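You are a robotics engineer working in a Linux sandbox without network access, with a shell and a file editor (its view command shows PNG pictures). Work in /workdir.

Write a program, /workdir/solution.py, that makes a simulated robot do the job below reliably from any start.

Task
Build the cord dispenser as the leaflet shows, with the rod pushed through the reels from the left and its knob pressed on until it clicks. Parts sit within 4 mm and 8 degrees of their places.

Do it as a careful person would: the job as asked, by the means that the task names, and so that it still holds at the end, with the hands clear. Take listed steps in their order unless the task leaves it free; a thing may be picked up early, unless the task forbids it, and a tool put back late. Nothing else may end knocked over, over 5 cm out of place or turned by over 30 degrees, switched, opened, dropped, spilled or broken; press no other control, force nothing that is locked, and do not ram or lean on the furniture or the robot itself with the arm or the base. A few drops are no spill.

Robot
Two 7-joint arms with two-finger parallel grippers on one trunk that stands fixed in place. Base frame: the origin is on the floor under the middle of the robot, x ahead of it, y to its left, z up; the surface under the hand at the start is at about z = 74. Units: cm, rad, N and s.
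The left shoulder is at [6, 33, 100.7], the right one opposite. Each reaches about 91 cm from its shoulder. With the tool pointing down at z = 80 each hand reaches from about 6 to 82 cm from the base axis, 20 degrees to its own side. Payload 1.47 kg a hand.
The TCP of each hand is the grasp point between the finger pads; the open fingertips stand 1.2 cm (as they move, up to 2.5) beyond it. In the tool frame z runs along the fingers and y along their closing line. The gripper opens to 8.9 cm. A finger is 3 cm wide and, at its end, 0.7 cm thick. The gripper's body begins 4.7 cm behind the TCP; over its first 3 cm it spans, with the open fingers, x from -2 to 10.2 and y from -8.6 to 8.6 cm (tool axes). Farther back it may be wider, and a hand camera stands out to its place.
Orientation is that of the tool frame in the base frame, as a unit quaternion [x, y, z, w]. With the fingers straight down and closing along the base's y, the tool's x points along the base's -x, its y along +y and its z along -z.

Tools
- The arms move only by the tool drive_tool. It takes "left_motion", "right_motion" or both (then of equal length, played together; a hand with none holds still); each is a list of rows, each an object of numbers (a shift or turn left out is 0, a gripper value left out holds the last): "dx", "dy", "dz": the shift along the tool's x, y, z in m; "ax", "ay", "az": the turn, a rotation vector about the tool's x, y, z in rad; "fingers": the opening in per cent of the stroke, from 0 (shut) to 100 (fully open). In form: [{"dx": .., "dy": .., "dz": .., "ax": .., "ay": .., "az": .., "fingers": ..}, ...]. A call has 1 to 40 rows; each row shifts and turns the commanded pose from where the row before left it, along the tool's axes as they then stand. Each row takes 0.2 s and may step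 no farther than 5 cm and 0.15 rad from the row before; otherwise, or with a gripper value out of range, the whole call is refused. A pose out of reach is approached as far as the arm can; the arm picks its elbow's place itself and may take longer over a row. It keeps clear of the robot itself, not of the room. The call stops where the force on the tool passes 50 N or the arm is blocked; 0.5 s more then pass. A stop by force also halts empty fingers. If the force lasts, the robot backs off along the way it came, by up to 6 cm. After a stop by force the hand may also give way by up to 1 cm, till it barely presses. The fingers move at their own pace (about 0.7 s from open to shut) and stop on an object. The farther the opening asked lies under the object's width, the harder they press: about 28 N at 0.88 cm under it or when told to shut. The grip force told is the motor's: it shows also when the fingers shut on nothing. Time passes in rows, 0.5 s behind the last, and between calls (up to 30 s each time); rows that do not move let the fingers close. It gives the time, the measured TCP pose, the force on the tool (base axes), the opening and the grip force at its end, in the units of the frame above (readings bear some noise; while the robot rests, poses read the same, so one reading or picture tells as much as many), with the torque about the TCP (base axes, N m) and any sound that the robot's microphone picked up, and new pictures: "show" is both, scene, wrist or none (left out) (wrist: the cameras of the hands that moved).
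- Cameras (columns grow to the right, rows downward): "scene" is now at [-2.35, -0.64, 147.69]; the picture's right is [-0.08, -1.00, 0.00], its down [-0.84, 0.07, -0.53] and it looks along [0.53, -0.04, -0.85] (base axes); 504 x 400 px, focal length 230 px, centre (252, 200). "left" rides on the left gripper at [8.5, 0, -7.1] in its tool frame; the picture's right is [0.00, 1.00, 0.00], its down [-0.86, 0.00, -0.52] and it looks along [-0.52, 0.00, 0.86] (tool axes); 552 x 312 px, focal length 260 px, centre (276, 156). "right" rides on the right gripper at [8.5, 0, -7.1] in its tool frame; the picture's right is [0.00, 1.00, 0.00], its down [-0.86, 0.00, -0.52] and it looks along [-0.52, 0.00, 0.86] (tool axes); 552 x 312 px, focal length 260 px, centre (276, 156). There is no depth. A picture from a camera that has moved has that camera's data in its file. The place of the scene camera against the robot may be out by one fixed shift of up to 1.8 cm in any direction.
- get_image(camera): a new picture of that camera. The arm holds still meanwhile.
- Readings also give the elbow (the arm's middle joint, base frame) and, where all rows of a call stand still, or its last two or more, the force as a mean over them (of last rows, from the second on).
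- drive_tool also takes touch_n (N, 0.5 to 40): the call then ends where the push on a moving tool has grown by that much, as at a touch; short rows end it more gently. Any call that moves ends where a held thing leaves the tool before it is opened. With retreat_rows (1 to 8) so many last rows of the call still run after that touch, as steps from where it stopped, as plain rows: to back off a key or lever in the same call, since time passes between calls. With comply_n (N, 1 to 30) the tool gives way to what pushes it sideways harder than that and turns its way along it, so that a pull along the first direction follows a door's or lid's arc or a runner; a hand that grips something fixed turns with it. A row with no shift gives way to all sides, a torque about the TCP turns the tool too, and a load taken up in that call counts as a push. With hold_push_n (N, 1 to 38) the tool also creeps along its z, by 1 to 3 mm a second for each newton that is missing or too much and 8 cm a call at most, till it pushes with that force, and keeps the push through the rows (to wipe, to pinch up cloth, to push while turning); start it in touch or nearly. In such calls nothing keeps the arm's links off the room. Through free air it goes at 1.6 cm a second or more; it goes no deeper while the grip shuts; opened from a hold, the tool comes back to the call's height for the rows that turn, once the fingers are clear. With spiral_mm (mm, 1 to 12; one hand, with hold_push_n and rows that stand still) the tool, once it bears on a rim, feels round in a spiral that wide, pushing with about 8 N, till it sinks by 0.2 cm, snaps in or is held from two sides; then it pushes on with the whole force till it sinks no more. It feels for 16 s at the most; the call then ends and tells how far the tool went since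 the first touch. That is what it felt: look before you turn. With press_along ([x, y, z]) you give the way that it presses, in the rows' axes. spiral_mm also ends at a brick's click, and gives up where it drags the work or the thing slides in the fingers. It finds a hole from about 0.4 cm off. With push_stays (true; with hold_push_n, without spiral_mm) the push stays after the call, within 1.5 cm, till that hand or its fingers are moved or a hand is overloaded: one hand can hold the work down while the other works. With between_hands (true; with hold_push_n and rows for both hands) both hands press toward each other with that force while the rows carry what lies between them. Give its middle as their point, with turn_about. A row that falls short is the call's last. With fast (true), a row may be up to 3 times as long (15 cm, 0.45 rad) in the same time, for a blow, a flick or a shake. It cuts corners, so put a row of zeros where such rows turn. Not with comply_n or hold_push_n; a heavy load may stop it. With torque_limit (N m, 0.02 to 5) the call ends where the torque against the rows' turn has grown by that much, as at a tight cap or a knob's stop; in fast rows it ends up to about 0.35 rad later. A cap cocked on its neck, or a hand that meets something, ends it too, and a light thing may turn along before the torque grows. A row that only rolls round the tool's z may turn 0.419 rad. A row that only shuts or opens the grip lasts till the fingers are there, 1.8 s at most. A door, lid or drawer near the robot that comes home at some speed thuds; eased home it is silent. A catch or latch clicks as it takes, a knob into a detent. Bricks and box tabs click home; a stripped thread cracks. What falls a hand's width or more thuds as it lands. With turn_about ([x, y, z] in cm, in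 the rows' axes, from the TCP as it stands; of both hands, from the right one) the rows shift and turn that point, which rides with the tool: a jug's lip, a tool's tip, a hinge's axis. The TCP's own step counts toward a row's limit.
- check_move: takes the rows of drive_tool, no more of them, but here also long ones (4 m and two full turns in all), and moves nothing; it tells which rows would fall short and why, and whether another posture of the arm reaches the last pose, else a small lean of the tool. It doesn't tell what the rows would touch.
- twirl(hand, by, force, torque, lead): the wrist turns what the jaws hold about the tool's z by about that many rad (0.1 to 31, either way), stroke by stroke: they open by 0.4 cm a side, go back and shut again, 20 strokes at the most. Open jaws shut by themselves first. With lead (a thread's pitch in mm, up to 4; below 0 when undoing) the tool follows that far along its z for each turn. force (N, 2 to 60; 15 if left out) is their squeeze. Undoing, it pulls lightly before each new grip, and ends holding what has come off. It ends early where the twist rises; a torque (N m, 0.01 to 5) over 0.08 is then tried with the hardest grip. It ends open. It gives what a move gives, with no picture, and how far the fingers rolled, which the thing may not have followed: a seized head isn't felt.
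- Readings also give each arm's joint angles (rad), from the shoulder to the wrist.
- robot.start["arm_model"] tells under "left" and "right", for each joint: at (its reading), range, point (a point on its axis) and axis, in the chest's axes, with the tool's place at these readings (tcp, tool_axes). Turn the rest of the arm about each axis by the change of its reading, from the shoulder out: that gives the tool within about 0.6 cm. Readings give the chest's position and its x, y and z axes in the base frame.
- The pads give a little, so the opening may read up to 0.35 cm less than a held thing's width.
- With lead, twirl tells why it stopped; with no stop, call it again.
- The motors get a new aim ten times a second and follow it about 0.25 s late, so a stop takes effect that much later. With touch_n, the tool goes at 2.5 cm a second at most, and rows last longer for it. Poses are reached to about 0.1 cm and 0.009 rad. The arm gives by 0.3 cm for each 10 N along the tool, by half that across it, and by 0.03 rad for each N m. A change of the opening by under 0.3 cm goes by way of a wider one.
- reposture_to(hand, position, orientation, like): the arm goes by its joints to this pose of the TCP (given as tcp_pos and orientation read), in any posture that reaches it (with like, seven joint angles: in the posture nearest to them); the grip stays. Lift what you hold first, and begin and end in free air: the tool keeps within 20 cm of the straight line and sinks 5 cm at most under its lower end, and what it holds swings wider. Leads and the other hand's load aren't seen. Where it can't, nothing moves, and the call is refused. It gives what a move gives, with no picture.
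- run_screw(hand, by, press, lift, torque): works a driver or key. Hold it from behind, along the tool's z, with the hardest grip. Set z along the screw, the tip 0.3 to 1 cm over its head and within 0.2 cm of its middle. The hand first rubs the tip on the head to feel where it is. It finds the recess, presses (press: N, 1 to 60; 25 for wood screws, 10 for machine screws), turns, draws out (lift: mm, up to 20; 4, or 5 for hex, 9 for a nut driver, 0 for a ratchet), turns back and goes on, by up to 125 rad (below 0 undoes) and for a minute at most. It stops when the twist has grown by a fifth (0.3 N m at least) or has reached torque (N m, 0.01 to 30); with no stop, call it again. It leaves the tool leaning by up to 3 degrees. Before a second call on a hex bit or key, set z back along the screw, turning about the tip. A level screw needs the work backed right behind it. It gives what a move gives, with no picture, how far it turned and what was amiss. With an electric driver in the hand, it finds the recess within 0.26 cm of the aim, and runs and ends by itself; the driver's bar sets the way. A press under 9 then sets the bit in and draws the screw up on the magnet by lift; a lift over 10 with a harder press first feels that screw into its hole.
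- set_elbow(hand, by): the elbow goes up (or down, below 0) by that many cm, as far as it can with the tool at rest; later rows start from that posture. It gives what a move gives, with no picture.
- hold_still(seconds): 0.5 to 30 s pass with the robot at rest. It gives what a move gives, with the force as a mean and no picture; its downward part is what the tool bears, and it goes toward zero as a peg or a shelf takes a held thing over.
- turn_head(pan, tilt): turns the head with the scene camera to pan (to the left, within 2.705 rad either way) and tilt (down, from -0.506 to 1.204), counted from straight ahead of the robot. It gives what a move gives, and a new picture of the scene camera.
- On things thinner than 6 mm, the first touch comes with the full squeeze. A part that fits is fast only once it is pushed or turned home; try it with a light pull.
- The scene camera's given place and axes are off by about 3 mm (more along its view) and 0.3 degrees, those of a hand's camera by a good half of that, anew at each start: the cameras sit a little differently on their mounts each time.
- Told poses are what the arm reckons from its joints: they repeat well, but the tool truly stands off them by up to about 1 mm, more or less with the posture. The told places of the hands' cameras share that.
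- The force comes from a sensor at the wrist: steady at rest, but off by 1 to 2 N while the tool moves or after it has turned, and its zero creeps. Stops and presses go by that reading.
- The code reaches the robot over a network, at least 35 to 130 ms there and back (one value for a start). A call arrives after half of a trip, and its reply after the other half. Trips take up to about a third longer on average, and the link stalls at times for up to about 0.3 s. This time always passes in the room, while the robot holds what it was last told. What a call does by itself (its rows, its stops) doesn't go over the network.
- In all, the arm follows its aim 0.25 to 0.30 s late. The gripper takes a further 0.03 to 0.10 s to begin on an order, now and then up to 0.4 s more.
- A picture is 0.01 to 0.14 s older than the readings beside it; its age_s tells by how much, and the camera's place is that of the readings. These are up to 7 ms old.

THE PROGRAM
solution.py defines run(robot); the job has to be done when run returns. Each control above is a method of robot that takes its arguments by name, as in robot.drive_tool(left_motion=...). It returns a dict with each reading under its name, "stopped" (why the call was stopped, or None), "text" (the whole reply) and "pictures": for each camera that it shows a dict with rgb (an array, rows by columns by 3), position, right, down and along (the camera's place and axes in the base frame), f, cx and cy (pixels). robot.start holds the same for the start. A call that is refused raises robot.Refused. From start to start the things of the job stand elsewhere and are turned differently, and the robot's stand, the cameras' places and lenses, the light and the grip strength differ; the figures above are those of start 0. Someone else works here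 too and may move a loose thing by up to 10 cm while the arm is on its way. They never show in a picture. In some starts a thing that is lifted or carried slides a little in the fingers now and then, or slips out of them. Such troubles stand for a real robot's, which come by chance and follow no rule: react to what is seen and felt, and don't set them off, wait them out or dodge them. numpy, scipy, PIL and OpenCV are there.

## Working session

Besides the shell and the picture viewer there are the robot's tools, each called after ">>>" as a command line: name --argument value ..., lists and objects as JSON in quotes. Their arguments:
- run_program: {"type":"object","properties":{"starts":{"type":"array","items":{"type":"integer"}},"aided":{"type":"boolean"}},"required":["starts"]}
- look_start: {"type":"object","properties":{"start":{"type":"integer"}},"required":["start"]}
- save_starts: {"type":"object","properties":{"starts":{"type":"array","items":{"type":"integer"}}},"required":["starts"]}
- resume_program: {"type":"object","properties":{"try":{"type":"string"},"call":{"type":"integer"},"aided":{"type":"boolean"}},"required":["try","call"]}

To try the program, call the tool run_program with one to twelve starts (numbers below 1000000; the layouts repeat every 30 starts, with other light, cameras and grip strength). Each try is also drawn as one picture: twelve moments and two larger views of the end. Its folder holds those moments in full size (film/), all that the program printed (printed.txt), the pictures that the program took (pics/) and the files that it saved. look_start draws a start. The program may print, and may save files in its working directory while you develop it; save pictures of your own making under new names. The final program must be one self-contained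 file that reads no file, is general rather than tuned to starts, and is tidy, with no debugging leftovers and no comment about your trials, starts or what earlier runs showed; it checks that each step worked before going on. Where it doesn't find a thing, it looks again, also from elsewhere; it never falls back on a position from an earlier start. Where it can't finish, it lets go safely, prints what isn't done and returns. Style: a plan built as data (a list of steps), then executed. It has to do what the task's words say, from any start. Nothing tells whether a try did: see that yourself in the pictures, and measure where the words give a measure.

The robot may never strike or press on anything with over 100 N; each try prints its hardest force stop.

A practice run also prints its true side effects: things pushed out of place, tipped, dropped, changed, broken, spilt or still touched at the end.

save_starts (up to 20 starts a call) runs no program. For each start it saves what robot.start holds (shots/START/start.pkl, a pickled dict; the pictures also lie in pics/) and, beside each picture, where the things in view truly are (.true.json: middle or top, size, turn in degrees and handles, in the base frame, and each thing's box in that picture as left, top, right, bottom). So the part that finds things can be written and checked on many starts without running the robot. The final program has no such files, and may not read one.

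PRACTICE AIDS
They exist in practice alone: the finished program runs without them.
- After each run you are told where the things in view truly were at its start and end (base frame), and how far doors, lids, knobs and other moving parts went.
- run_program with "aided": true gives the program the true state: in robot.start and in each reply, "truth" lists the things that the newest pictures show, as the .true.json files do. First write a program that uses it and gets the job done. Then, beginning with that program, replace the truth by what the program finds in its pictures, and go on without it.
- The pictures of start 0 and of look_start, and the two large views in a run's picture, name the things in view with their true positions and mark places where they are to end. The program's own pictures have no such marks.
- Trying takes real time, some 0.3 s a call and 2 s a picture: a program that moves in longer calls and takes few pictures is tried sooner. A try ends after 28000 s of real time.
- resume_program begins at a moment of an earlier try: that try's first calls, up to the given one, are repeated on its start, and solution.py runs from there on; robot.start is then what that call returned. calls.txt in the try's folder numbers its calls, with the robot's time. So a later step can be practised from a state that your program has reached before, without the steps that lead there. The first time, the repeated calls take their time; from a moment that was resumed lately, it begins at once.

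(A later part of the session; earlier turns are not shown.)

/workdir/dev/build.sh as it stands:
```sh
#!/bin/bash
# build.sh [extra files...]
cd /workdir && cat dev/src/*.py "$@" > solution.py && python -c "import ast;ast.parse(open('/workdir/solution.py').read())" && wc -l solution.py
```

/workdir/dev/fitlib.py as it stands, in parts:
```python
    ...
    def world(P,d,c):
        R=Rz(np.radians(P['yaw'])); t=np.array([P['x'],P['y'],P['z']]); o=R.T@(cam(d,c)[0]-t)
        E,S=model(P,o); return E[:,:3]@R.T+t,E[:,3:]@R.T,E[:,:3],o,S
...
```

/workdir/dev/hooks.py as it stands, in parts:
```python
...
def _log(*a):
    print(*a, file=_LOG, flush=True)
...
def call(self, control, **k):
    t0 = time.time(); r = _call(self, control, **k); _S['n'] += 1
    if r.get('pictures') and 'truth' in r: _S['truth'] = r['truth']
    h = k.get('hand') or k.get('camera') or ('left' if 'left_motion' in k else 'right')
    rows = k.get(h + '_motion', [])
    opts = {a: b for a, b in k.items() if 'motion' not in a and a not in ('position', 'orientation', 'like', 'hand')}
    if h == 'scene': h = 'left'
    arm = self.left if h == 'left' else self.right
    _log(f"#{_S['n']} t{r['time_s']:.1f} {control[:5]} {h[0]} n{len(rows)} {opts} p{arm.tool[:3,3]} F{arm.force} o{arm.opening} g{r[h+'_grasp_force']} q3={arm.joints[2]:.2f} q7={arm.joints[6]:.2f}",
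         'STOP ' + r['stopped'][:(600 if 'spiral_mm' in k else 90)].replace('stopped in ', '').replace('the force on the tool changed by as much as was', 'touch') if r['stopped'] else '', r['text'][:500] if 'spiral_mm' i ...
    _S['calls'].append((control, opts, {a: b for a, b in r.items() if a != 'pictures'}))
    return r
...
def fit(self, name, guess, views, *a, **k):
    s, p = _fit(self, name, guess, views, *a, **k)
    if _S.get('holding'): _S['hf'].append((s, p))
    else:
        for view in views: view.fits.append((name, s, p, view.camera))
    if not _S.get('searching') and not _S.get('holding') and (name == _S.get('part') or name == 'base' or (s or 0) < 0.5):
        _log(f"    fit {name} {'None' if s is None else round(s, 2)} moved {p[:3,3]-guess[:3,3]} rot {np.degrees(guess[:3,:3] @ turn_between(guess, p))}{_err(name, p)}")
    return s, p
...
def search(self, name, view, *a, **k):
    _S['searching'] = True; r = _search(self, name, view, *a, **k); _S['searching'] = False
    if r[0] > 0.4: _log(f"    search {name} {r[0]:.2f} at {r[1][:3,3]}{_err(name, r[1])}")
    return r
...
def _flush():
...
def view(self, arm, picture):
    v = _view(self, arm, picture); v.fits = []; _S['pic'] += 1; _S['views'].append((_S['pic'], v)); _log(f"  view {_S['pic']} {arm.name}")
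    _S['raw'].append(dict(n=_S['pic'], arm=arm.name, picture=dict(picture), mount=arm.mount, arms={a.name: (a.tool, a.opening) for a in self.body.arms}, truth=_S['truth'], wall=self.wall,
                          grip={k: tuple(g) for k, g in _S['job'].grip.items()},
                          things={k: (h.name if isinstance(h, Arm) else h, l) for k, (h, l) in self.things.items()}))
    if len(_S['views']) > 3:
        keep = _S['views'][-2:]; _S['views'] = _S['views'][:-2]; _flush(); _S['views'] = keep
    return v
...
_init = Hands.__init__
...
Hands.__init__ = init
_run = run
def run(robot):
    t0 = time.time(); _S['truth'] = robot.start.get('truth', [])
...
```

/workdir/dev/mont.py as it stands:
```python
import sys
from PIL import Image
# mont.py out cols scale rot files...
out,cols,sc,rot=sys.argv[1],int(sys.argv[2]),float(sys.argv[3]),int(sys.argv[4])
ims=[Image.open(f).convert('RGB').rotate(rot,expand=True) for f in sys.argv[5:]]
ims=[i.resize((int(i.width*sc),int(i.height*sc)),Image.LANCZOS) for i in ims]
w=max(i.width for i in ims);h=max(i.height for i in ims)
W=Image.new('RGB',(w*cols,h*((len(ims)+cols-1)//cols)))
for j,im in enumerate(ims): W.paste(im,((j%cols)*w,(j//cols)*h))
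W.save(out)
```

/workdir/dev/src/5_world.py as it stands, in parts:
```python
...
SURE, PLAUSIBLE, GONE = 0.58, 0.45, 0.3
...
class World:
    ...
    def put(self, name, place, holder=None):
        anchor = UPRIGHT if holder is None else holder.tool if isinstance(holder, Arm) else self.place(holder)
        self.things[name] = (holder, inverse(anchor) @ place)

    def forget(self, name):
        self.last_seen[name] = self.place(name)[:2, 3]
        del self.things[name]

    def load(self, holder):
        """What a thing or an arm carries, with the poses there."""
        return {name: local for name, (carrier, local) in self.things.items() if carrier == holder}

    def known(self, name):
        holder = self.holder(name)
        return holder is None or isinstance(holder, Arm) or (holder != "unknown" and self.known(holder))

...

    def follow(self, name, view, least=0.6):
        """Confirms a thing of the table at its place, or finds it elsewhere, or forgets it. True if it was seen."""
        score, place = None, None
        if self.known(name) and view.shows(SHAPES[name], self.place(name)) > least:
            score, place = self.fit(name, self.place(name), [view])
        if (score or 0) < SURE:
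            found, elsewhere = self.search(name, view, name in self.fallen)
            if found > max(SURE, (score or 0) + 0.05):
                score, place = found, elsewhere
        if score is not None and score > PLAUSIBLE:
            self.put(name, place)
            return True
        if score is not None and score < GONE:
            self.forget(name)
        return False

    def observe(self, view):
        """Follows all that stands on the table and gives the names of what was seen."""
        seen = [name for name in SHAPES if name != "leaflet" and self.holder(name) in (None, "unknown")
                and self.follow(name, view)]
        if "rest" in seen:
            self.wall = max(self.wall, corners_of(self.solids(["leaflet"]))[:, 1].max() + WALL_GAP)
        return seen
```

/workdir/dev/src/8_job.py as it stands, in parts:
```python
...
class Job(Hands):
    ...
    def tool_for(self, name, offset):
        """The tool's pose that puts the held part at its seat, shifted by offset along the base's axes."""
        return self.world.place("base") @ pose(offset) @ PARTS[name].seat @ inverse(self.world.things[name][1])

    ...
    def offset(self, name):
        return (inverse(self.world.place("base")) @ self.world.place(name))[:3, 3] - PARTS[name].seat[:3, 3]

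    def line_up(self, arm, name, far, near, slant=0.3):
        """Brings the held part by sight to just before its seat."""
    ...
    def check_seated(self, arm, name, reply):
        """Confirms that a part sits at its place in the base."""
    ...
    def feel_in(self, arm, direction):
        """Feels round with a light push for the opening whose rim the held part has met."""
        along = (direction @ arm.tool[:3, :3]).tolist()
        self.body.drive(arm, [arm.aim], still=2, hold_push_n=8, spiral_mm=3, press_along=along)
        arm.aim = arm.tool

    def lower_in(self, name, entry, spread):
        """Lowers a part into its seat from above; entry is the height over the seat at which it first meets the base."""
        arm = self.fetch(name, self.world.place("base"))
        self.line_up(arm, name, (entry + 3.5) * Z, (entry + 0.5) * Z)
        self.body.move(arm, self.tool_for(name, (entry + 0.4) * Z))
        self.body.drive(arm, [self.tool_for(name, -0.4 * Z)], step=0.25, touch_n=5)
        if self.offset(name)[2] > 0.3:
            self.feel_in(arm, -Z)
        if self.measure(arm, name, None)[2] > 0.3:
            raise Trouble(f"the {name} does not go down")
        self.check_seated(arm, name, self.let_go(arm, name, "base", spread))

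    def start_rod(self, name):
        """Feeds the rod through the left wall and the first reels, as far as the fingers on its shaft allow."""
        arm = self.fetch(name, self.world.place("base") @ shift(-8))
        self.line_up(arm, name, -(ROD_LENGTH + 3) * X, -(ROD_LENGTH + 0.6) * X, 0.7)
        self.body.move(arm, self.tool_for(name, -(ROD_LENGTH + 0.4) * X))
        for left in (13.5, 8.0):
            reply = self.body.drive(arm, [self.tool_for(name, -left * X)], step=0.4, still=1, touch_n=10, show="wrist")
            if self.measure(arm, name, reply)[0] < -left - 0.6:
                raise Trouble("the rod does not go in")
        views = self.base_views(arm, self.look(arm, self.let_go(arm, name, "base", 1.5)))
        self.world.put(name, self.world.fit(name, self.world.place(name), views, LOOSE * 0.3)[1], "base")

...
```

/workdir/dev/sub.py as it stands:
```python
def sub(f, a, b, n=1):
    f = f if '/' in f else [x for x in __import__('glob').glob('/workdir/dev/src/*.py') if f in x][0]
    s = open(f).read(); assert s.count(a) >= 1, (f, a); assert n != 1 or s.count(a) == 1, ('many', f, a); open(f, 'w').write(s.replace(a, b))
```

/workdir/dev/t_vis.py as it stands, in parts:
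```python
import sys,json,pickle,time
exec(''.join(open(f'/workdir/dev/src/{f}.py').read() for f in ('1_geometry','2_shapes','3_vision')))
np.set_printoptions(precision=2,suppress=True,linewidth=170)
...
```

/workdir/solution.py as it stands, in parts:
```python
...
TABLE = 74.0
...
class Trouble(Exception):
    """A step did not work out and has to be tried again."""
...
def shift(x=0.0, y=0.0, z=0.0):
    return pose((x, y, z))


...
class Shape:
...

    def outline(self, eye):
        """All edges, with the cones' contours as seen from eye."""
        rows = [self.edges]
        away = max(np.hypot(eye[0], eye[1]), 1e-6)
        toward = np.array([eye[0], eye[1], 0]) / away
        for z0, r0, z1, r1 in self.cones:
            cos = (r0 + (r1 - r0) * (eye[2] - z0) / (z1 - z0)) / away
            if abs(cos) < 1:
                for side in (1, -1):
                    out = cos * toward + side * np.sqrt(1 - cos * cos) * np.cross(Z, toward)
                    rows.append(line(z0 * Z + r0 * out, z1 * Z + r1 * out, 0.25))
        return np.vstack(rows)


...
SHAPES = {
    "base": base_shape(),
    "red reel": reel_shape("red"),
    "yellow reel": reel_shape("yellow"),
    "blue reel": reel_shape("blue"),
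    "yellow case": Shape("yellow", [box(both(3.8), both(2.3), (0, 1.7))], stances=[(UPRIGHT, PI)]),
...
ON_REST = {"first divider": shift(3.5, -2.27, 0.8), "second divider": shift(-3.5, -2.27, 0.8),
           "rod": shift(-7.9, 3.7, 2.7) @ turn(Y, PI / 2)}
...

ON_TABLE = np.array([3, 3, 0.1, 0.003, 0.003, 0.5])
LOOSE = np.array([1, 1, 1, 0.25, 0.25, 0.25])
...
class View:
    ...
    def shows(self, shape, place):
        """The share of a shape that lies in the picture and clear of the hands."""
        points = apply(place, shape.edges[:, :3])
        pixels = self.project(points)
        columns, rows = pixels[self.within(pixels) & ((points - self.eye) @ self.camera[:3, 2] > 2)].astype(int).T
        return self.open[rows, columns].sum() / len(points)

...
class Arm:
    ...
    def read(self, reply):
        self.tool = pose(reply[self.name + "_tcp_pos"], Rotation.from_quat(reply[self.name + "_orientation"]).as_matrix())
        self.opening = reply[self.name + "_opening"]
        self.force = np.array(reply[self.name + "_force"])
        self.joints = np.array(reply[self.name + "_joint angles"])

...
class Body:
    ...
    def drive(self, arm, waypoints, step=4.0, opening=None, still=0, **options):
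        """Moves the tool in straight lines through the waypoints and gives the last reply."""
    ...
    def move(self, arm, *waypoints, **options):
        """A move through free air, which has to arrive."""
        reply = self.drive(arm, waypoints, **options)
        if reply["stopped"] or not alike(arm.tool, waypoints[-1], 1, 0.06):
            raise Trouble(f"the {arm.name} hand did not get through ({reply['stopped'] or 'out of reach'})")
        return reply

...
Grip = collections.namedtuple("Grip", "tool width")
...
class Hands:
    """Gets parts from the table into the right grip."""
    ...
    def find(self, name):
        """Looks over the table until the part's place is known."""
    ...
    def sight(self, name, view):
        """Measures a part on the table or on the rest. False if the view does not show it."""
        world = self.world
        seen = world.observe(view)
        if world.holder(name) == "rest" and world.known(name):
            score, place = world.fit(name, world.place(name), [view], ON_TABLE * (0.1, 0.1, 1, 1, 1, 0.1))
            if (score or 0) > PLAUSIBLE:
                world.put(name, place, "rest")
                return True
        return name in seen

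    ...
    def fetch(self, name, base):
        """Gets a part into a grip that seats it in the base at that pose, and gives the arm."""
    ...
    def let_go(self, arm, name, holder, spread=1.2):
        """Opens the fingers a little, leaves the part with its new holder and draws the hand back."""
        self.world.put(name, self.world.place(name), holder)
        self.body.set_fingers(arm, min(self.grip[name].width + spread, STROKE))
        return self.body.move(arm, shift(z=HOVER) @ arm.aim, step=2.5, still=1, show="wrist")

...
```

>>> run_program --starts '[1,2,3]' --aided true

```text
start 1: the program ran to its end; ended at 94 s after 38 calls; force stops 0; side effects: none; picture: runs/016_start1/film.png
truly, at the start (base frame, cm): dispenser base middle [52.8, 0.4, 77.1], turned -48.0 degrees; divider middle [44.9, 29.1, 76.6], turned -129.0 degrees; divider middle [40.5, 23.6, 76.6], turned -129.0 degrees; red cord reel middle [37.9, -18.6, 75.5], turned 32.0 degrees; yellow cord reel middle [62.8, -17.0, 75.5], turned -77.0 degrees; blue cord reel middle [53.4, -18.5, 75.5], turned 63.0 degrees; reel rod middle [48.1, 23.5, 76.7], turned -39.0 degrees; cord comb middle [32.7, -1.7, 75.5], turned -79.0 degrees; rod knob middle [63.6, -24.4, 75.1], turned 42.0 degrees; parts rest middle [44.5, 24.9, 75.4], turned -129.0 degrees; yellow sample case middle [50.0, -42.5, 74.8], turned -6.0 degrees
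truly, at the end (base frame, cm): dispenser base middle [52.8, 0.5, 77.1], turned -90.0 degrees; divider middle [44.9, 29.1, 76.6], turned -129.0 degrees; divider middle [50.3, 12.0, 75.2], turned -61.0 degrees; red cord reel middle [37.9, -18.6, 75.5], turned 32.0 degrees; yellow cord reel middle [62.8, -17.0, 75.5], turned -77.0 degrees; blue cord reel middle [53.4, -18.5, 75.5], turned 63.0 degrees; reel rod middle [48.1, 23.5, 76.7], turned -39.0 degrees; cord comb middle [32.7, -1.7, 75.5], turned -79.0 degrees; rod knob middle [63.6, -24.4, 75.1], turned 42.0 degrees; parts rest middle [44.5, 24.9, 75.4], turned -129.0 degrees; yellow sample case middle [50.0, -42.5, 74.8], turned -6.0 degrees; brown mailer left inner wall middle [48.7, -53.6, 74.1], turned to 0.0 degrees (shut 90.0, open 0.0); brown mailer left wall top middle [48.7, -57.0, 74.1], turned to 0.0 degrees (shut 90.0, open 0.0); brown mailer left front ear middle [40.3, -61.6, 74.1], turned to -0.0 degrees (shut 90.0, open 0.0); brown mailer left outer wall middle [48.7, -60.5, 74.1], turned to -0.0 degrees (shut 90.0, open 0.0); leaflet middle [83.6, 2.5, 87.3], turned -85.0 degrees
truly, parts that move: brown mailer left inner wall turns from 90 (shut) to 0 (open) degrees: 0 at the start, 0 to 0 on the way, 0 at the end; brown mailer left wall top turns from 90 (shut) to 0 (open) degrees: 0 at the start, 0 to 0 on the way, 0 at the end; brown mailer left front ear turns from 90 (shut) to 0 (open) degrees: -0 at the start, -0 to -0 on the way, -0 at the end; brown mailer left outer wall turns from 90 (shut) to 0 (open) degrees: -0 at the start, -0 to -0 on the way, -0 at the end
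first divider in its slot: the part slipped out of the left hand
first divider in its slot: there is no way to take hold of the first divider
first divider in its slot: there is no way to take hold of the first divider
first divider in its slot: there is no way to take hold of the first divider
Not done: first divider in its slot
calls 38 views 14 real 141 cpu 5

start 2: the program crashed; ended at 148 s after 67 calls; force stops 0; side effects: divider is still touched; picture: runs/016_start2/film.png
truly, at the start (base frame, cm): dispenser base middle [57.0, 4.6, 77.1], turned 25.0 degrees; divider middle [45.2, 28.8, 76.6], turned -117.0 degrees; divider middle [42.0, 22.5, 76.6], turned -117.0 degrees; red cord reel middle [44.3, -25.6, 75.5], turned -117.0 degrees; yellow cord reel middle [68.6, -18.3, 75.5], turned -126.0 degrees; blue cord reel middle [46.4, -8.9, 75.5], turned 81.0 degrees; reel rod middle [49.4, 23.9, 76.7], turned -27.0 degrees; cord comb middle [59.6, -14.9, 75.5], turned -70.0 degrees; rod knob middle [61.9, -33.4, 75.1], turned -180.0 degrees; parts rest middle [45.6, 24.6, 75.4], turned -117.0 degrees; yellow sample case middle [55.0, -37.5, 74.8], turned -6.0 degrees; brown mailer left inner wall middle [53.7, -48.6, 74.1], turned to 0.0 degrees (shut 90.0, open 0.0)
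truly, at the end (base frame, cm): dispenser base middle [56.5, 4.4, 77.1], turned -91.0 degrees; divider middle [57.8, 6.6, 84.8], turned -91.0 degrees; divider middle [57.7, 2.3, 77.4], turned -91.0 degrees; red cord reel middle [44.3, -25.6, 75.5], turned -117.0 degrees; yellow cord reel middle [68.6, -18.3, 75.5], turned -126.0 degrees; blue cord reel middle [46.4, -8.9, 75.5], turned 81.0 degrees; reel rod middle [49.4, 23.9, 76.7], turned -27.0 degrees; cord comb middle [59.6, -14.9, 75.5], turned -70.0 degrees; rod knob middle [61.9, -33.4, 75.1], turned -180.0 degrees; parts rest middle [45.6, 24.6, 75.4], turned -117.0 degrees; leaflet middle [87.6, 6.8, 87.3], turned -97.0 degrees; yellow sample case middle [55.0, -37.5, 74.8], turned -6.0 degrees
truly, parts that move: brown mailer left inner wall turns from 90 (shut) to 0 (open) degrees: 0 at the start, 0 to 0 on the way, 0 at the end; brown mailer left wall top turns from 90 (shut) to 0 (open) degrees: 0 at the start, 0 to 0 on the way, 0 at the end; brown mailer left outer wall turns from 90 (shut) to 0 (open) degrees: -0 at the start, -0 to -0 on the way, -0 at the end
second divider in its slot: the base is not where it was
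calls 58 views 34 real 285 cpu 13
Traceback (most recent call last):
  File "solution.py", line 1522, in run
    try: _run(robot)
         ~~~~^^^^^^^
  File "solution.py", line 1413, in run
    step.action(job, *step.arguments)
    ~~~~~~~~~~~^^^^^^^^^^^^^^^^^^^^^^
  File "solution.py", line 1329, in lower_in
    arm = self.fetch(name, self.world.place("base"))
                           ~~~~~~~~~~~~~~~~^^^^^^^^
  File "solution.py", line 758, in place
    holder, local = self.things[name]
                    ~~~~~~~~~~~^^^^^^
KeyError: 'base'

start 3: the program ran to its end; ended at 95 s after 43 calls; force stops 0; side effects: none; picture: runs/016_start3/film.png
truly, at the start (base frame, cm): dispenser base middle [44.2, -3.2, 77.1], turned -92.0 degrees; divider middle [39.1, 23.6, 76.6], turned -88.0 degrees; divider middle [39.3, 16.6, 76.6], turned -88.0 degrees; red cord reel middle [39.4, -28.5, 75.5], turned 61.0 degrees; yellow cord reel middle [57.9, -18.4, 75.5], turned 24.0 degrees; blue cord reel middle [36.1, -18.0, 75.5], turned 56.0 degrees; reel rod middle [45.1, 21.4, 76.7], turned 2.0 degrees; cord comb middle [30.6, 20.3, 75.5], turned -95.0 degrees; rod knob middle [50.1, -20.1, 75.1], turned -11.0 degrees; parts rest middle [41.4, 20.1, 75.4], turned -88.0 degrees; yellow sample case middle [45.0, -37.5, 74.8], turned -6.0 degrees; leaflet middle [75.9, 6.9, 87.3], turned -87.0 degrees; green sample case middle [57.0, -44.5, 74.8], turned 5.0 degrees; brown mailer left inner wall middle [43.7, -48.6, 74.1], turned to 0.0 degrees (shut 90.0, open 0.0); brown mailer left wall top middle [43.7, -52.0, 74.1], turned to 0.0 degrees (shut 90.0, open 0.0)
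truly, at the end (base frame, cm): dispenser base middle [44.2, -3.2, 77.1], turned -92.0 degrees; divider middle [41.8, 8.2, 74.4], turned -88.0 degrees; divider middle [45.4, -5.3, 77.4], turned -92.0 degrees; red cord reel middle [39.4, -28.5, 75.5], turned 61.0 degrees; yellow cord reel middle [57.9, -18.4, 75.5], turned 24.0 degrees; blue cord reel middle [36.1, -18.0, 75.5], turned 56.0 degrees; reel rod middle [45.1, 21.4, 76.7], turned 2.0 degrees; cord comb middle [30.6, 20.3, 75.5], turned -95.0 degrees; rod knob middle [50.1, -20.1, 75.1], turned -11.0 degrees; parts rest middle [41.4, 20.1, 75.4], turned -88.0 degrees; leaflet middle [75.9, 6.9, 87.3], turned -87.0 degrees; yellow sample case middle [45.0, -37.5, 74.8], turned -6.0 degrees
truly, parts that move: brown mailer left inner wall turns from 90 (shut) to 0 (open) degrees: 0 at the start, 0 to 0 on the way, 0 at the end; brown mailer left wall top turns from 90 (shut) to 0 (open) degrees: 0 at the start, 0 to 0 on the way, 0 at the end; brown mailer left outer wall turns from 90 (shut) to 0 (open) degrees: -0 at the start, -0 to -0 on the way, -0 at the end
second divider in its slot: the part slipped out of the left hand
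second divider in its slot: there is no way to take hold of the second divider
second divider in its slot: there is no way to take hold of the second divider
second divider in its slot: there is no way to take hold of the second divider
Not done: second divider in its slot
calls 38 views 19 real 151 cpu 6
```

```bash
cd /workdir && for s in 1 3; do grep -B3 -A14 "the held thing" runs/016_start$s/dev.log | cut -c1-170; tail -n 22 runs/016_start$s/dev.log | head -8| cut -c1-150; echo; done; grep -A50 "spiral" runs/016_start2/dev.log | grep -v "^  view" | cut -c1-420 | head -70
```

```text
#25 t59.9 drive r n40 {} p[ 50.68 -14.16  93.23] F[-0.2  0.8  0.6] o8.88 g0.1 q3=-0.19 q7=0.88   
#26 t62.5 drive r n9 {} p[ 50.43 -12.66  91.42] F[0.  0.3 0. ] o8.88 g0.0 q3=-0.15 q7=1.80   
#27 t63.6 drive r n2 {} p[ 50.51 -12.58  91.39] F[0.2 0.6 0. ] o8.88 g0.0 q3=-0.15 q7=1.80   
#28 t66.8 drive l n12 {} p[53.49 -0.7  87.84] F[0.2 1.4 0.8] o0.0 g21.3 q3=-0.21 q7=2.10 STOP row 12 (left hand): the held thing left the tool; the commanded pose is now 
< line_up TROUBLE the part slipped out of the left hand
> recover
> fetch first divider
#29 t70.3 drive l n11 {} p[35.97 21.07 98.1 ] F[0.1 0.6 0. ] o8.88 g0.1 q3=-0.25 q7=2.08   
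#30 t71.3 drive l n2 {} p[36.02 21.04 98.11] F[0.2 0.7 0.5] o8.88 g0.1 q3=-0.25 q7=2.08   
#31 t75.4 drive r n17 {} p[ 49.78  -0.7  100.94] F[-0.3  0.7  0.6] o8.88 g0.0 q3=0.08 q7=1.09   
#32 t76.5 drive r n2 {'show': 'wrist'} p[ 49.88  -0.7  100.94] F[-0.3  0.8  0.5] o8.88 g0.0 q3=0.08 q7=1.09   
  view 13 right
    fit base 0.75 moved [-0.03 -0.05  0.01] rot [-0.04  0.03  0.09] err[-0.    0.08  0.1 ]
    fit rest 0.35 moved [-0.03  0.5   0.03] rot [ 0.01  0.01 -0.41] err[-0.07  0.42 -1.3 ]
#33 t80.6 drive r n16 {} p[ 36.06 -30.1   97.89] F[-0.1  0.6  0. ] o8.88 g0.0 q3=-0.22 q7=1.79   
#34 t81.6 drive r n2 {} p[ 36.09 -30.07  98.02] F[0.  0.3 0.4] o8.88 g0.1 q3=-0.22 q7=1.79   
#35 t90.3 drive l n40 {} p[ 44.8   14.48 100.73] F[1.  1.4 1.6] o8.88 g0.0 q3=-0.60 q7=-2.52   
#36 t91.8 drive l n4 {} p[ 45.56  13.95 100.98] F[1.8 1.8 2. ] o8.88 g0.1 q3=-0.59 q7=-2.92   
#33 t80.6 drive r n16 {} p[ 36.06 -30.1   97.89] F[-0.1  0.6  0. ] o8.88 g0.0 q3=-0.22 q7=1.79   
#34 t81.6 drive r n2 {} p[ 36.09 -30.07  98.02] F[0.  0.3 0.4] o8.88 g0.1 q3=-0.22 q7=1.79   
#35 t90.3 drive l n40 {} p[ 44.8   14.48 100.73] F[1.  1.4 1.6] o8.88 g0.0 q3=-0.60 q7=-2.52   
#36 t91.8 drive l n4 {} p[ 45.56  13.95 100.98] F[1.8 1.8 2. ] o8.88 g0.1 q3=-0.59 q7=-2.92   
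#37 t93.3 repos l n0 {} p[ 45.57  13.98 101.06] F[1.6 2.1 2.1] o8.88 g0.0 q3=0.03 q7=-2.80   
#38 t94.4 drive l n2 {'show': 'wrist'} p[ 45.57  13.99 101.03] F[1.7 1.9 2.1] o8.88 g0.1 q3=0.03 q7=-2.80   
  view 14 left
    fit base 0.75 moved [ 0.22 -0.08 -0.07] rot [-0.02 -0.01 -0.2 ] err[0.21 0.   0.02]

> watch second divider
#30 t73.6 drive r n3 {} p[ 41.63 -12.22  91.62] F[ 0.4  0.  -0.3] o8.88 g0.1 q3=0.36 q7=1.83   
#31 t74.6 drive r n2 {} p[ 41.61 -12.22  91.62] F[ 0.2  0.2 -0.4] o8.88 g0.0 q3=0.36 q7=1.83   
#32 t77.7 drive l n9 {} p[45.54 -1.1  88.  ] F[-0.2  0.  -0.4] o0.0 g18.7 q3=0.26 q7=2.31 STOP row 9 (left hand): the held thing left the tool; the commanded pose is now 
< line_up TROUBLE the part slipped out of the left hand
> recover
> fetch second divider
#33 t80.7 drive l n9 {} p[35.94 21.03 97.95] F[ 0.  -0.2 -0.2] o8.88 g0.1 q3=0.05 q7=1.93   
#34 t81.7 drive l n2 {} p[35.99 21.01 97.96] F[ 0.   0.  -0.3] o8.88 g0.0 q3=0.05 q7=1.93   
#35 t90.3 drive r n40 {} p[48.09 -2.58 99.75] F[ 0.1 -0.2 -0.4] o8.88 g0.1 q3=0.42 q7=-1.94   
#36 t92.3 drive r n6 {} p[ 49.09  -1.09 101.01] F[-0.1 -0.2 -0.5] o8.88 g0.0 q3=0.52 q7=-2.43   
#37 t93.6 repos r n0 {} p[ 49.1   -1.1  101.05] F[-0.2 -0.1 -0.3] o8.88 g0.0 q3=0.06 q7=-2.57   
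#38 t94.6 drive r n2 {'show': 'wrist'} p[ 49.1   -1.1  101.04] F[-0.1 -0.3 -0.2] o8.88 g0.1 q3=0.06 q7=-2.57   
  view 19 right
    fit base 0.77 moved [ 0.04  0.03 -0.  ] rot [0.05 0.01 0.09] err[0.03 0.06 0.11]
    search rest 0.54 at [41.39 20.24 73.85] err[-0.01  0.14 -1.15]
    search second divider 0.69 at [41.85  6.42 74.31] err[-0.03  0.07 -0.09]
> choose_way second divider
#34 t81.7 drive l n2 {} p[35.99 21.01 97.96] F[ 0.   0.  -0.3] o8.88 g0.0 q3=0.05 q7=1.93   
#35 t90.3 drive r n40 {} p[48.09 -2.58 99.75] F[ 0.1 -0.2 -0.4] o8.88 g0.1 q3=0.42 q7=-1.94   
#36 t92.3 drive r n6 {} p[ 49.09  -1.09 101.01] F[-0.1 -0.2 -0.5] o8.88 g0.0 q3=0.52 q7=-2.43   
#37 t93.6 repos r n0 {} p[ 49.1   -1.1  101.05] F[-0.2 -0.1 -0.3] o8.88 g0.0 q3=0.06 q7=-2.57   
#38 t94.6 drive r n2 {'show': 'wrist'} p[ 49.1   -1.1  101.04] F[-0.1 -0.3 -0.2] o8.88 g0.1 q3=0.06 q7=-2.57   
  view 19 right
    fit base 0.77 moved [ 0.04  0.03 -0.  ] rot [0.05 0.01 0.09] err[0.03 0.06 0.11]
    search rest 0.54 at [41.39 20.24 73.85] err[-0.01  0.14 -1.15]

#57 t146.2 drive l n3 {'hold_push_n': 8, 'spiral_mm': 3, 'press_along': [-0.021248996108451296, 0.012667786157848259, 0.9996939568479155]} p[57.73  5.92 79.61] F[-4.1 -3.4  7.8] o5.68 g20.1 q3=0.08 q7=2.08  time_s: 146.2
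left_tcp_pos: [57.73, 5.92, 79.61]
left_orientation: [0.714, 0.7, 0.002, -0.004]
left_force: [-4.1, -3.4, 7.8]
left_mean force: [-0.4, 0.92, 7.9]
left_ft_torque: [-0.22, -0.1, 0.14]
left_opening: 5.68
left_grasp_force: 20.1
left_joint angles: [0.417, 0.592, 0.079, 1.733, -0.066, 0.826, 2.079]
left_elbow: [24.79, 24.29, 122.1]
right_tcp_pos: [54.99, -4.18, 91.41]
right_orientation: [-0.582, 0.788, 0.12, 0.164]
right_force: [2.3, -1.4, 1.2]
right_mean force: [2.08, -1.3, 1.33]
right_ 
    held1 second divider [0.78] first 0.78 n1 moved [0. 0. 0.] nominal+ [ 0.26 -0.01 -0.61] rot [-0.45 -1.28 -0.07] err[-0.48 -0.6  -2.19]
    fit base 0.13 moved [-0.06 -0.07  0.07] rot [0.01 0.02 1.34] err[-0.06 -0.17  0.2 ]
> recover
#58 t148.3 drive l n4 {} p[57.8   6.3  86.66] F[-0.3  0.2 -0.3] o5.68 g20.0 q3=0.07 q7=2.08   
Traceback (most recent call last):
  File "solution.py", line 1522, in run
    try: _run(robot)
         ~~~~^^^^^^^
  File "solution.py", line 1413, in run
    step.action(job, *step.arguments)
    ~~~~~~~~~~~^^^^^^^^^^^^^^^^^^^^^^
  File "solution.py", line 1329, in lower_in
    arm = self.fetch(name, self.world.place("base"))
                           ~~~~~~~~~~~~~~~~^^^^^^^^
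  File "solution.py", line 758, in place
    holder, local = self.things[name]
                    ~~~~~~~~~~~^^^^^^
KeyError: 'base'
```

```bash
cd /workdir && python - <<'E'
import pickle
c=pickle.load(open('runs/016_start2/calls.pkl','rb'))
for a,o,r in c:
    if 'spiral_mm' in o: print(r['text'][900:]); print(r.keys())
E
grep -B12 "spiral" runs/016_start2/dev.log | cut -c1-170; grep "stop\|STOP" runs/016_start2/dev.log | cut -c1-150; python dev/mont.py /tmp/m.jpg 2 0.7 0 runs/016_start1/ov_014.jpg runs/016_start3/ov_019.jpg runs/016_start2/ov_03[34].jpg
```

```text
02, -0.0001, 1.0]]
head pan, tilt: [0.079, 0.929]
dict_keys(['stopped', 'text', 'time_s', 'left_tcp_pos', 'left_orientation', 'left_force', 'left_mean force', 'left_ft_torque', 'left_opening', 'left_grasp_force', 'left_joint angles', 'left_elbow', 'right_tcp_pos', 'right_orientation', 'right_force', 'right_mean force', 'right_ft_torque', 'right_opening', 'right_grasp_force', 'right_joint angles', 'right_elbow', "left joints allow a turn about the tool's z of", 'the left tool went since the first touch', 'chest position', 'chest axes', 'head pan, tilt', 'truth'])
    offset second divider [0.09 0.   5.48] rot [-0.23 -1.54 -0.32]
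#54 t127.8 drive l n8 {'touch_n': 5, 'show': 'wrist'} p[58.22  6.43 81.76] F[-0.1  0.2 -0.1] o5.68 g19.5 q3=0.08 q7=2.11   
  view 32 left
    held1 second divider [0.83] first 0.83 n1 moved [0. 0. 0.] nominal+ [ 0.25 -0.03 -0.58] rot [-0.39 -1.67 -0.23] err[-0.04 -0.06 -0.06]
    fit base 0.83 moved [-0.03 -0.    0.03] rot [-0.03 -0.02 -0.13] err[ 0.   -0.1   0.13]
  view 33 right
    fit base 0.61 moved [ 0.14  0.18 -0.04] rot [-0.08  0.03  0.06] err[0.15 0.09 0.1 ]
    held2 second divider [0.74] first 0.74 n1 moved [ 0.01  0.02 -0.03] nominal+ [ 0.26 -0.01 -0.61] rot [-0.45 -1.28 -0.07] err[-0.02 -0.05 -0.03]
    offset second divider [-0.    0.03  2.41] rot [-0.18  0.34  0.12]
#55 t129.2 drive l n1 {} p[58.23  6.44 81.68] F[ 0.3 -0.2 -0.2] o5.68 g19.8 q3=0.09 q7=2.10   
#56 t131.8 drive l n11 {'touch_n': 5} p[58.18  6.44 79.67] F[-0.4  0.1  0.9] o5.68 g19.8 q3=0.08 q7=2.10 STOP row 10 (left hand): touch asked; the   
    offset second divider [ 0.02 -0.01  0.32] rot [-0.18 -0.14  0.13]
#57 t146.2 drive l n3 {'hold_push_n': 8, 'spiral_mm': 3, 'press_along': [-0.021248996108451296, 0.012667786157848259, 0.9996939568479155]} p[57.73  5.92 79.61] F[-4.1 -3.
#15 t38.1 drive l n14 {'touch_n': 4} p[58.15  4.76 77.59] F[-0.5  0.5 -3. ] o7.4 g19.7 q3=0.29 q7=-0.92 STOP row 14 (left hand): touch asked; the   
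#37 t93.7 drive l n11 {'touch_n': 5} p[58.25  2.18 79.65] F[-0.4  0.2  1. ] o5.68 g20.1 q3=0.11 q7=2.16 STOP row 11 (left hand): touch asked; the   
#56 t131.8 drive l n11 {'touch_n': 5} p[58.18  6.44 79.67] F[-0.4  0.1  0.9] o5.68 g19.8 q3=0.08 q7=2.10 STOP row 10 (left hand): touch asked; the   
```

View /tmp/m.jpg

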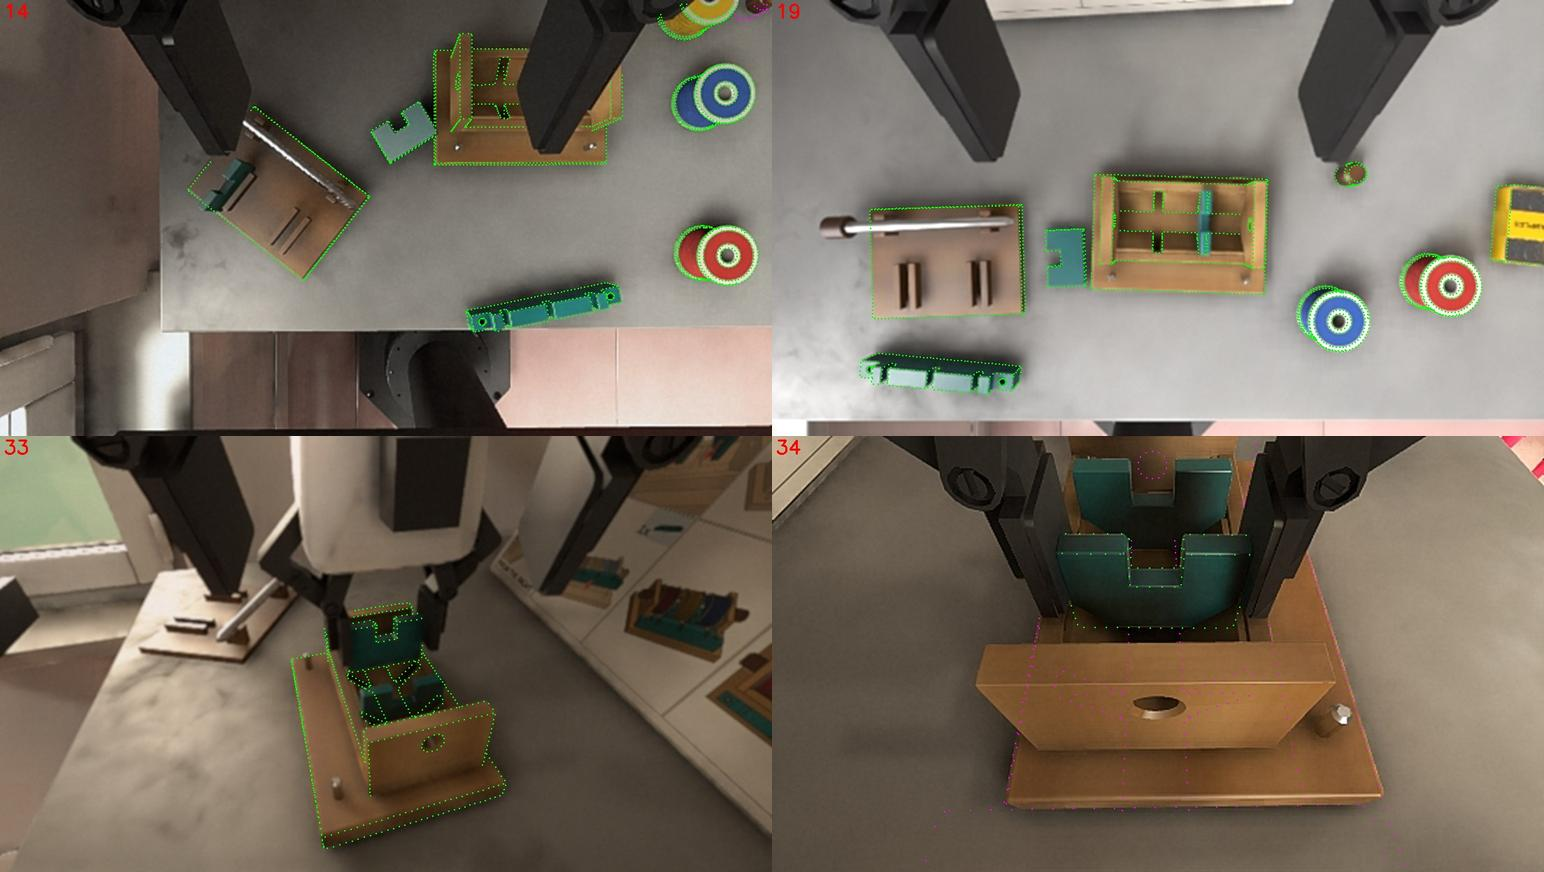

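```bash
cd /workdir
python - <<'E'
exec(open('/workdir/dev/sub.py').read())
sub('2_shapes', """    def outline(self, eye):""", """    def settled(self, place):
        \"\"\"The pose at the height at which the shape rests on the table, if it is turned as in one of its stances.\"\"\"
        for stance, _ in self.stances:
            if abs(stance[2, 2] - place[2, 2]) < 0.05 and abs(TABLE + stance[2, 3] - place[2, 3]) < 0.35:
                return shift(z=TABLE + stance[2, 3] - place[2, 3]) @ place
        return place

    def outline(self, eye):""")
s = open('dev/src/5_world.py').read()
a, b = s.index('    def follow(self'), s.index('    def observe(self')
s = s[:a] + '''    def nearby(self, name, view):
        """Fits a thing of the table at its known place, or a little off it."""
        old = SHAPES[name].settled(self.place(name))
        best = self.fit(name, old, [view])
        if best[0] is not None and best[0] < SURE:
            for x, y in itertools.product((-0.7, 0, 0.7), repeat=2):
                score, place = self.fit(name, shift(x, y) @ old, [view], reaches=(8, 5, 3, 2, 1.5))
                if (score or 0) > best[0] + 0.05:
                    best = (score, place)
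        return best

    def follow(self, name, view, least=0.6):
        """Confirms a thing of the table at its place, or finds it elsewhere, or forgets it. True if it was seen."""
        score, place = None, None
        if self.known(name) and view.shows(SHAPES[name], self.place(name)) > least:
            score, place = self.nearby(name, view)
        if (score or 0) < SURE:
            found, elsewhere = self.search(name, view, name in self.fallen)
            if found > max(SURE, (score or 0) + 0.05):
                score, place = found, elsewhere
        if score is not None and score > PLAUSIBLE:
            self.put(name, place)
            return True
        if score is not None and score < GONE:
            self.forget(name)
        return False

''' + s[b:]
open('dev/src/5_world.py', 'w').write(s)
sub('7_hands', """            score, place = world.fit(name, world.place(name), [view], ON_TABLE * (0.1, 0.1, 1, 1, 1, 0.1))
""", """            guess = shift(z=TABLE + ON_REST[name][2, 3] - world.place(name)[2, 3]) @ world.place(name)
            score, place = world.fit(name, guess, [view], ON_TABLE * (0.1, 0.1, 0.3, 1, 1, 0.1))
""")
sub('3_vision', "ON_TABLE = np.array([3, 3, 0.1,", "ON_TABLE = np.array([3, 3, 0.05,")
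s = open('dev/src/8_job.py').read()
a, b = s.index('    def lower_in(self'), s.index('    def start_rod(self')
s = s[:a] + '''    def lower_in(self, name, entry, spread):
        """Lowers a part into its seat from above; entry is the height over the seat at which it first meets the base."""
        self.find("base")
        arm = self.fetch(name, self.world.place("base"))
        self.line_up(arm, name, (entry + 3.5) * Z, (entry + 0.5) * Z)
        self.body.move(arm, self.tool_for(name, (entry + 0.4) * Z))
        self.body.drive(arm, [self.tool_for(name, -0.4 * Z)], step=0.25, touch_n=5)
        if self.offset(name)[2] > 1.1:
            self.feel_in(arm, -Z)
        if self.offset(name)[2] > 1.1:
            raise Trouble(f"the {name} does not go down")
        self.check_seated(arm, name, self.let_go(arm, name, "base", spread))

''' + s[b:]
s = s.replace("""        arm = self.fetch(name, self.world.place("base") @ shift(-8))""", """        self.find("base")
        arm = self.fetch(name, self.world.place("base") @ shift(-8))""")
s = s.replace("""        arm = self.fetch(name, self.world.place("base"))
        backer""", """        self.find("base")
        arm = self.fetch(name, self.world.place("base"))
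        backer""")
open('dev/src/8_job.py', 'w').write(s)

# hooks: snapshots and resume
s = open('dev/hooks.py').read()
s = s.replace("r['text'][:500] if 'spiral_mm' in k else '',", "{a: b for a, b in r.items() if 'went' in a or 'mean' in a and h in a} if 'hold_push_n' in k or k.get('touch_n', 0) > 9 else '',")
s = s.replace("_log(f\"#{_S['n']} t", "_log(f\"#{_S['N']} t")
a = s.index('_run = run\n')
s = s[:a] + '''def _snap():
    j = _S['job']; w = j.world
    return dict(things={k: (h.name if isinstance(h, Arm) else h, l) for k, (h, l) in w.things.items()}, wall=w.wall, fallen=set(w.fallen), last_seen=dict(w.last_seen),
                grip={k: tuple(g) for k, g in j.grip.items()}, arms={a.name: (a.aim, a.mount) for a in j.body.arms}, start=_S['start'], step=_S.get('step'))
class _Robot:
    def __init__(self, robot): self._r = robot; self.start = robot.start; self.Refused = robot.Refused
    def __getattr__(self, name):
        f = getattr(self._r, name)
        def g(**k):
            _S['snaps'][_S['N']] = _snap(); _S['N'] += 1; r = f(**k)
            if r.get('pictures') and 'truth' in r: _S['truth'] = r['truth']
            return r
        return g
def _stepper(i, step):
    def action(job, *a):
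        _S['step'] = i; _log(f"=== step {i} {step.outcome} (after call {_S['N']})"); return step.action(job, *a)
    return step._replace(action=action)
PLAN = [_stepper(i, step) for i, step in enumerate(PLAN)]
RESUME = globals().get('RESUME')
_run = run
def run(robot):
    global PLAN
    t0 = time.time(); _S['truth'] = robot.start.get('truth', []); _S['N'] = 0; _S['snaps'] = {}; robot = _Robot(robot)
    _S['start'] = {k: v for k, v in robot.start.items() if k not in ('pictures', 'truth')}
    if RESUME:
        snap = RESUME['snap']; robot.start = {**snap['start'], **robot.start}; _S['start'] = snap['start']; _S['N'] = RESUME['call']
        PLAN = PLAN[RESUME['step']:RESUME.get('stop')]
        def restore(self, robot):
            _S['job'] = self; _init(self, robot); arms = {a.name: a for a in self.body.arms}; w = self.world
            w.things = {k: (arms.get(h, h), np.array(l)) for k, (h, l) in snap['things'].items()}; w.wall, w.fallen, w.last_seen = snap['wall'], snap['fallen'], snap['last_seen']
            self.grip = {k: Grip(*g) for k, g in snap['grip'].items()}
            for a in self.body.arms: a.aim, a.mount = snap['arms'][a.name]
            if RESUME.get('first'): exec(RESUME['first'], globals(), dict(self=self, job=self))
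        Hands.__init__ = restore
    try: _run(robot)
    except Exception: _log(traceback.format_exc()); raise
    finally:
        _S['snaps'][_S['N']] = _snap()
        _flush(); pickle.dump(_S['raw'], open('views.pkl', 'wb')); pickle.dump(_S['calls'], open('calls.pkl', 'wb')); pickle.dump(_S['snaps'], open('snaps.pkl', 'wb'))
        print('calls', _S['N'], 'views', _S['pic'], 'real', round(time.time() - t0), 'cpu', round(time.process_time()))
'''
open('dev/hooks.py', 'w').write(s)
E
cat > dev/resume.py <<'E'
"""resume.py RUN CALL [STEP [STOP [first-code]]]: builds solution.py to resume RUN after CALL."""
import sys, glob, pickle, base64, subprocess
run, call = glob.glob(f'/workdir/runs/{sys.argv[1]}*')[0], int(sys.argv[2])
snap = pickle.load(open(run + '/snaps.pkl', 'rb'))[call]
step = int(sys.argv[3]) if len(sys.argv) > 3 else snap['step']
r = dict(snap=snap, call=call, step=step, stop=int(sys.argv[4]) if len(sys.argv) > 4 else None, first=sys.argv[5] if len(sys.argv) > 5 else None)
open('/tmp/resume_data.py', 'w').write(f"\nimport pickle, base64\nRESUME = pickle.loads(base64.b64decode({base64.b64encode(pickle.dumps(r))!r}))\n")
subprocess.run(['/workdir/dev/build.sh', '/tmp/resume_data.py', 'dev/hooks.py']); print(run, call, step)
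E
dev/build.sh dev/hooks.py
```

```text
1580 solution.py
```

>>> run_program --starts '[2]' --aided true

```text
start 2: the program ran to its end; ended at 344 s after 164 calls; force stops 1, the hardest at 54 N; side effects: reel rod is still touched; picture: runs/017_start2/film.png
truly, at the start (base frame, cm): dispenser base middle [57.0, 4.6, 77.1], turned 25.0 degrees; divider middle [45.2, 28.8, 76.6], turned -117.0 degrees; divider middle [42.0, 22.5, 76.6], turned -117.0 degrees; red cord reel middle [44.3, -25.6, 75.5], turned -117.0 degrees; yellow cord reel middle [68.6, -18.3, 75.5], turned -126.0 degrees; blue cord reel middle [46.4, -8.9, 75.5], turned 81.0 degrees; reel rod middle [49.4, 23.9, 76.7], turned -27.0 degrees; cord comb middle [59.6, -14.9, 75.5], turned -70.0 degrees; rod knob middle [61.9, -33.4, 75.1], turned -180.0 degrees; parts rest middle [45.6, 24.6, 75.4], turned -117.0 degrees; yellow sample case middle [55.0, -37.5, 74.8], turned -6.0 degrees; brown mailer left inner wall middle [53.7, -48.6, 74.1], turned to 0.0 degrees (shut 90.0, open 0.0)
truly, at the end (base frame, cm): dispenser base middle [56.8, 4.6, 77.1], turned -90.0 degrees; divider middle [58.0, 6.7, 77.4], turned -91.0 degrees; divider middle [58.0, 2.4, 77.4], turned -91.0 degrees; red cord reel middle [58.0, 8.8, 78.6], turned 180.0 degrees; yellow cord reel middle [58.0, 4.6, 78.6], turned 0.0 degrees; blue cord reel middle [58.0, 0.2, 78.5], turned 0.0 degrees; reel rod middle [58.0, 23.4, 78.9], turned 6.0 degrees; cord comb middle [59.6, -14.9, 75.5], turned -70.0 degrees; rod knob middle [61.9, -33.4, 75.1], turned -180.0 degrees; parts rest middle [45.5, 24.7, 75.4], turned -117.0 degrees; leaflet middle [87.6, 6.8, 87.3], turned -97.0 degrees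; yellow sample case middle [55.0, -37.5, 74.8], turned -6.0 degrees
truly, parts that move: brown mailer left inner wall turns from 90 (shut) to 0 (open) degrees: 0 at the start, 0 to 0 on the way, 0 at the end; brown mailer left wall top turns from 90 (shut) to 0 (open) degrees: 0 at the start, 0 to 0 on the way, 0 at the end; brown mailer left outer wall turns from 90 (shut) to 0 (open) degrees: -0 at the start, -0 to -0 on the way, -0 at the end; brown mailer left front ear turns from 90 (shut) to 0 (open) degrees: -0 at the start, -0 to -0 on the way, -0 at the end; brown mailer left back ear turns from 90 (shut) to 0 (open) degrees: 0 at the start, 0 to 0 on the way, 0 at the end
red reel in the left bay: the robot refused reposture_to: it found no way there; nothing moved
rod started from the left: the base is not where it was
rod started from the left: the base is not where it was
rod started from the left: the base is not where it was
rod started from the left: the base is not where it was
Not done: rod started from the left
calls 164 views 72 real 647 cpu 25
```

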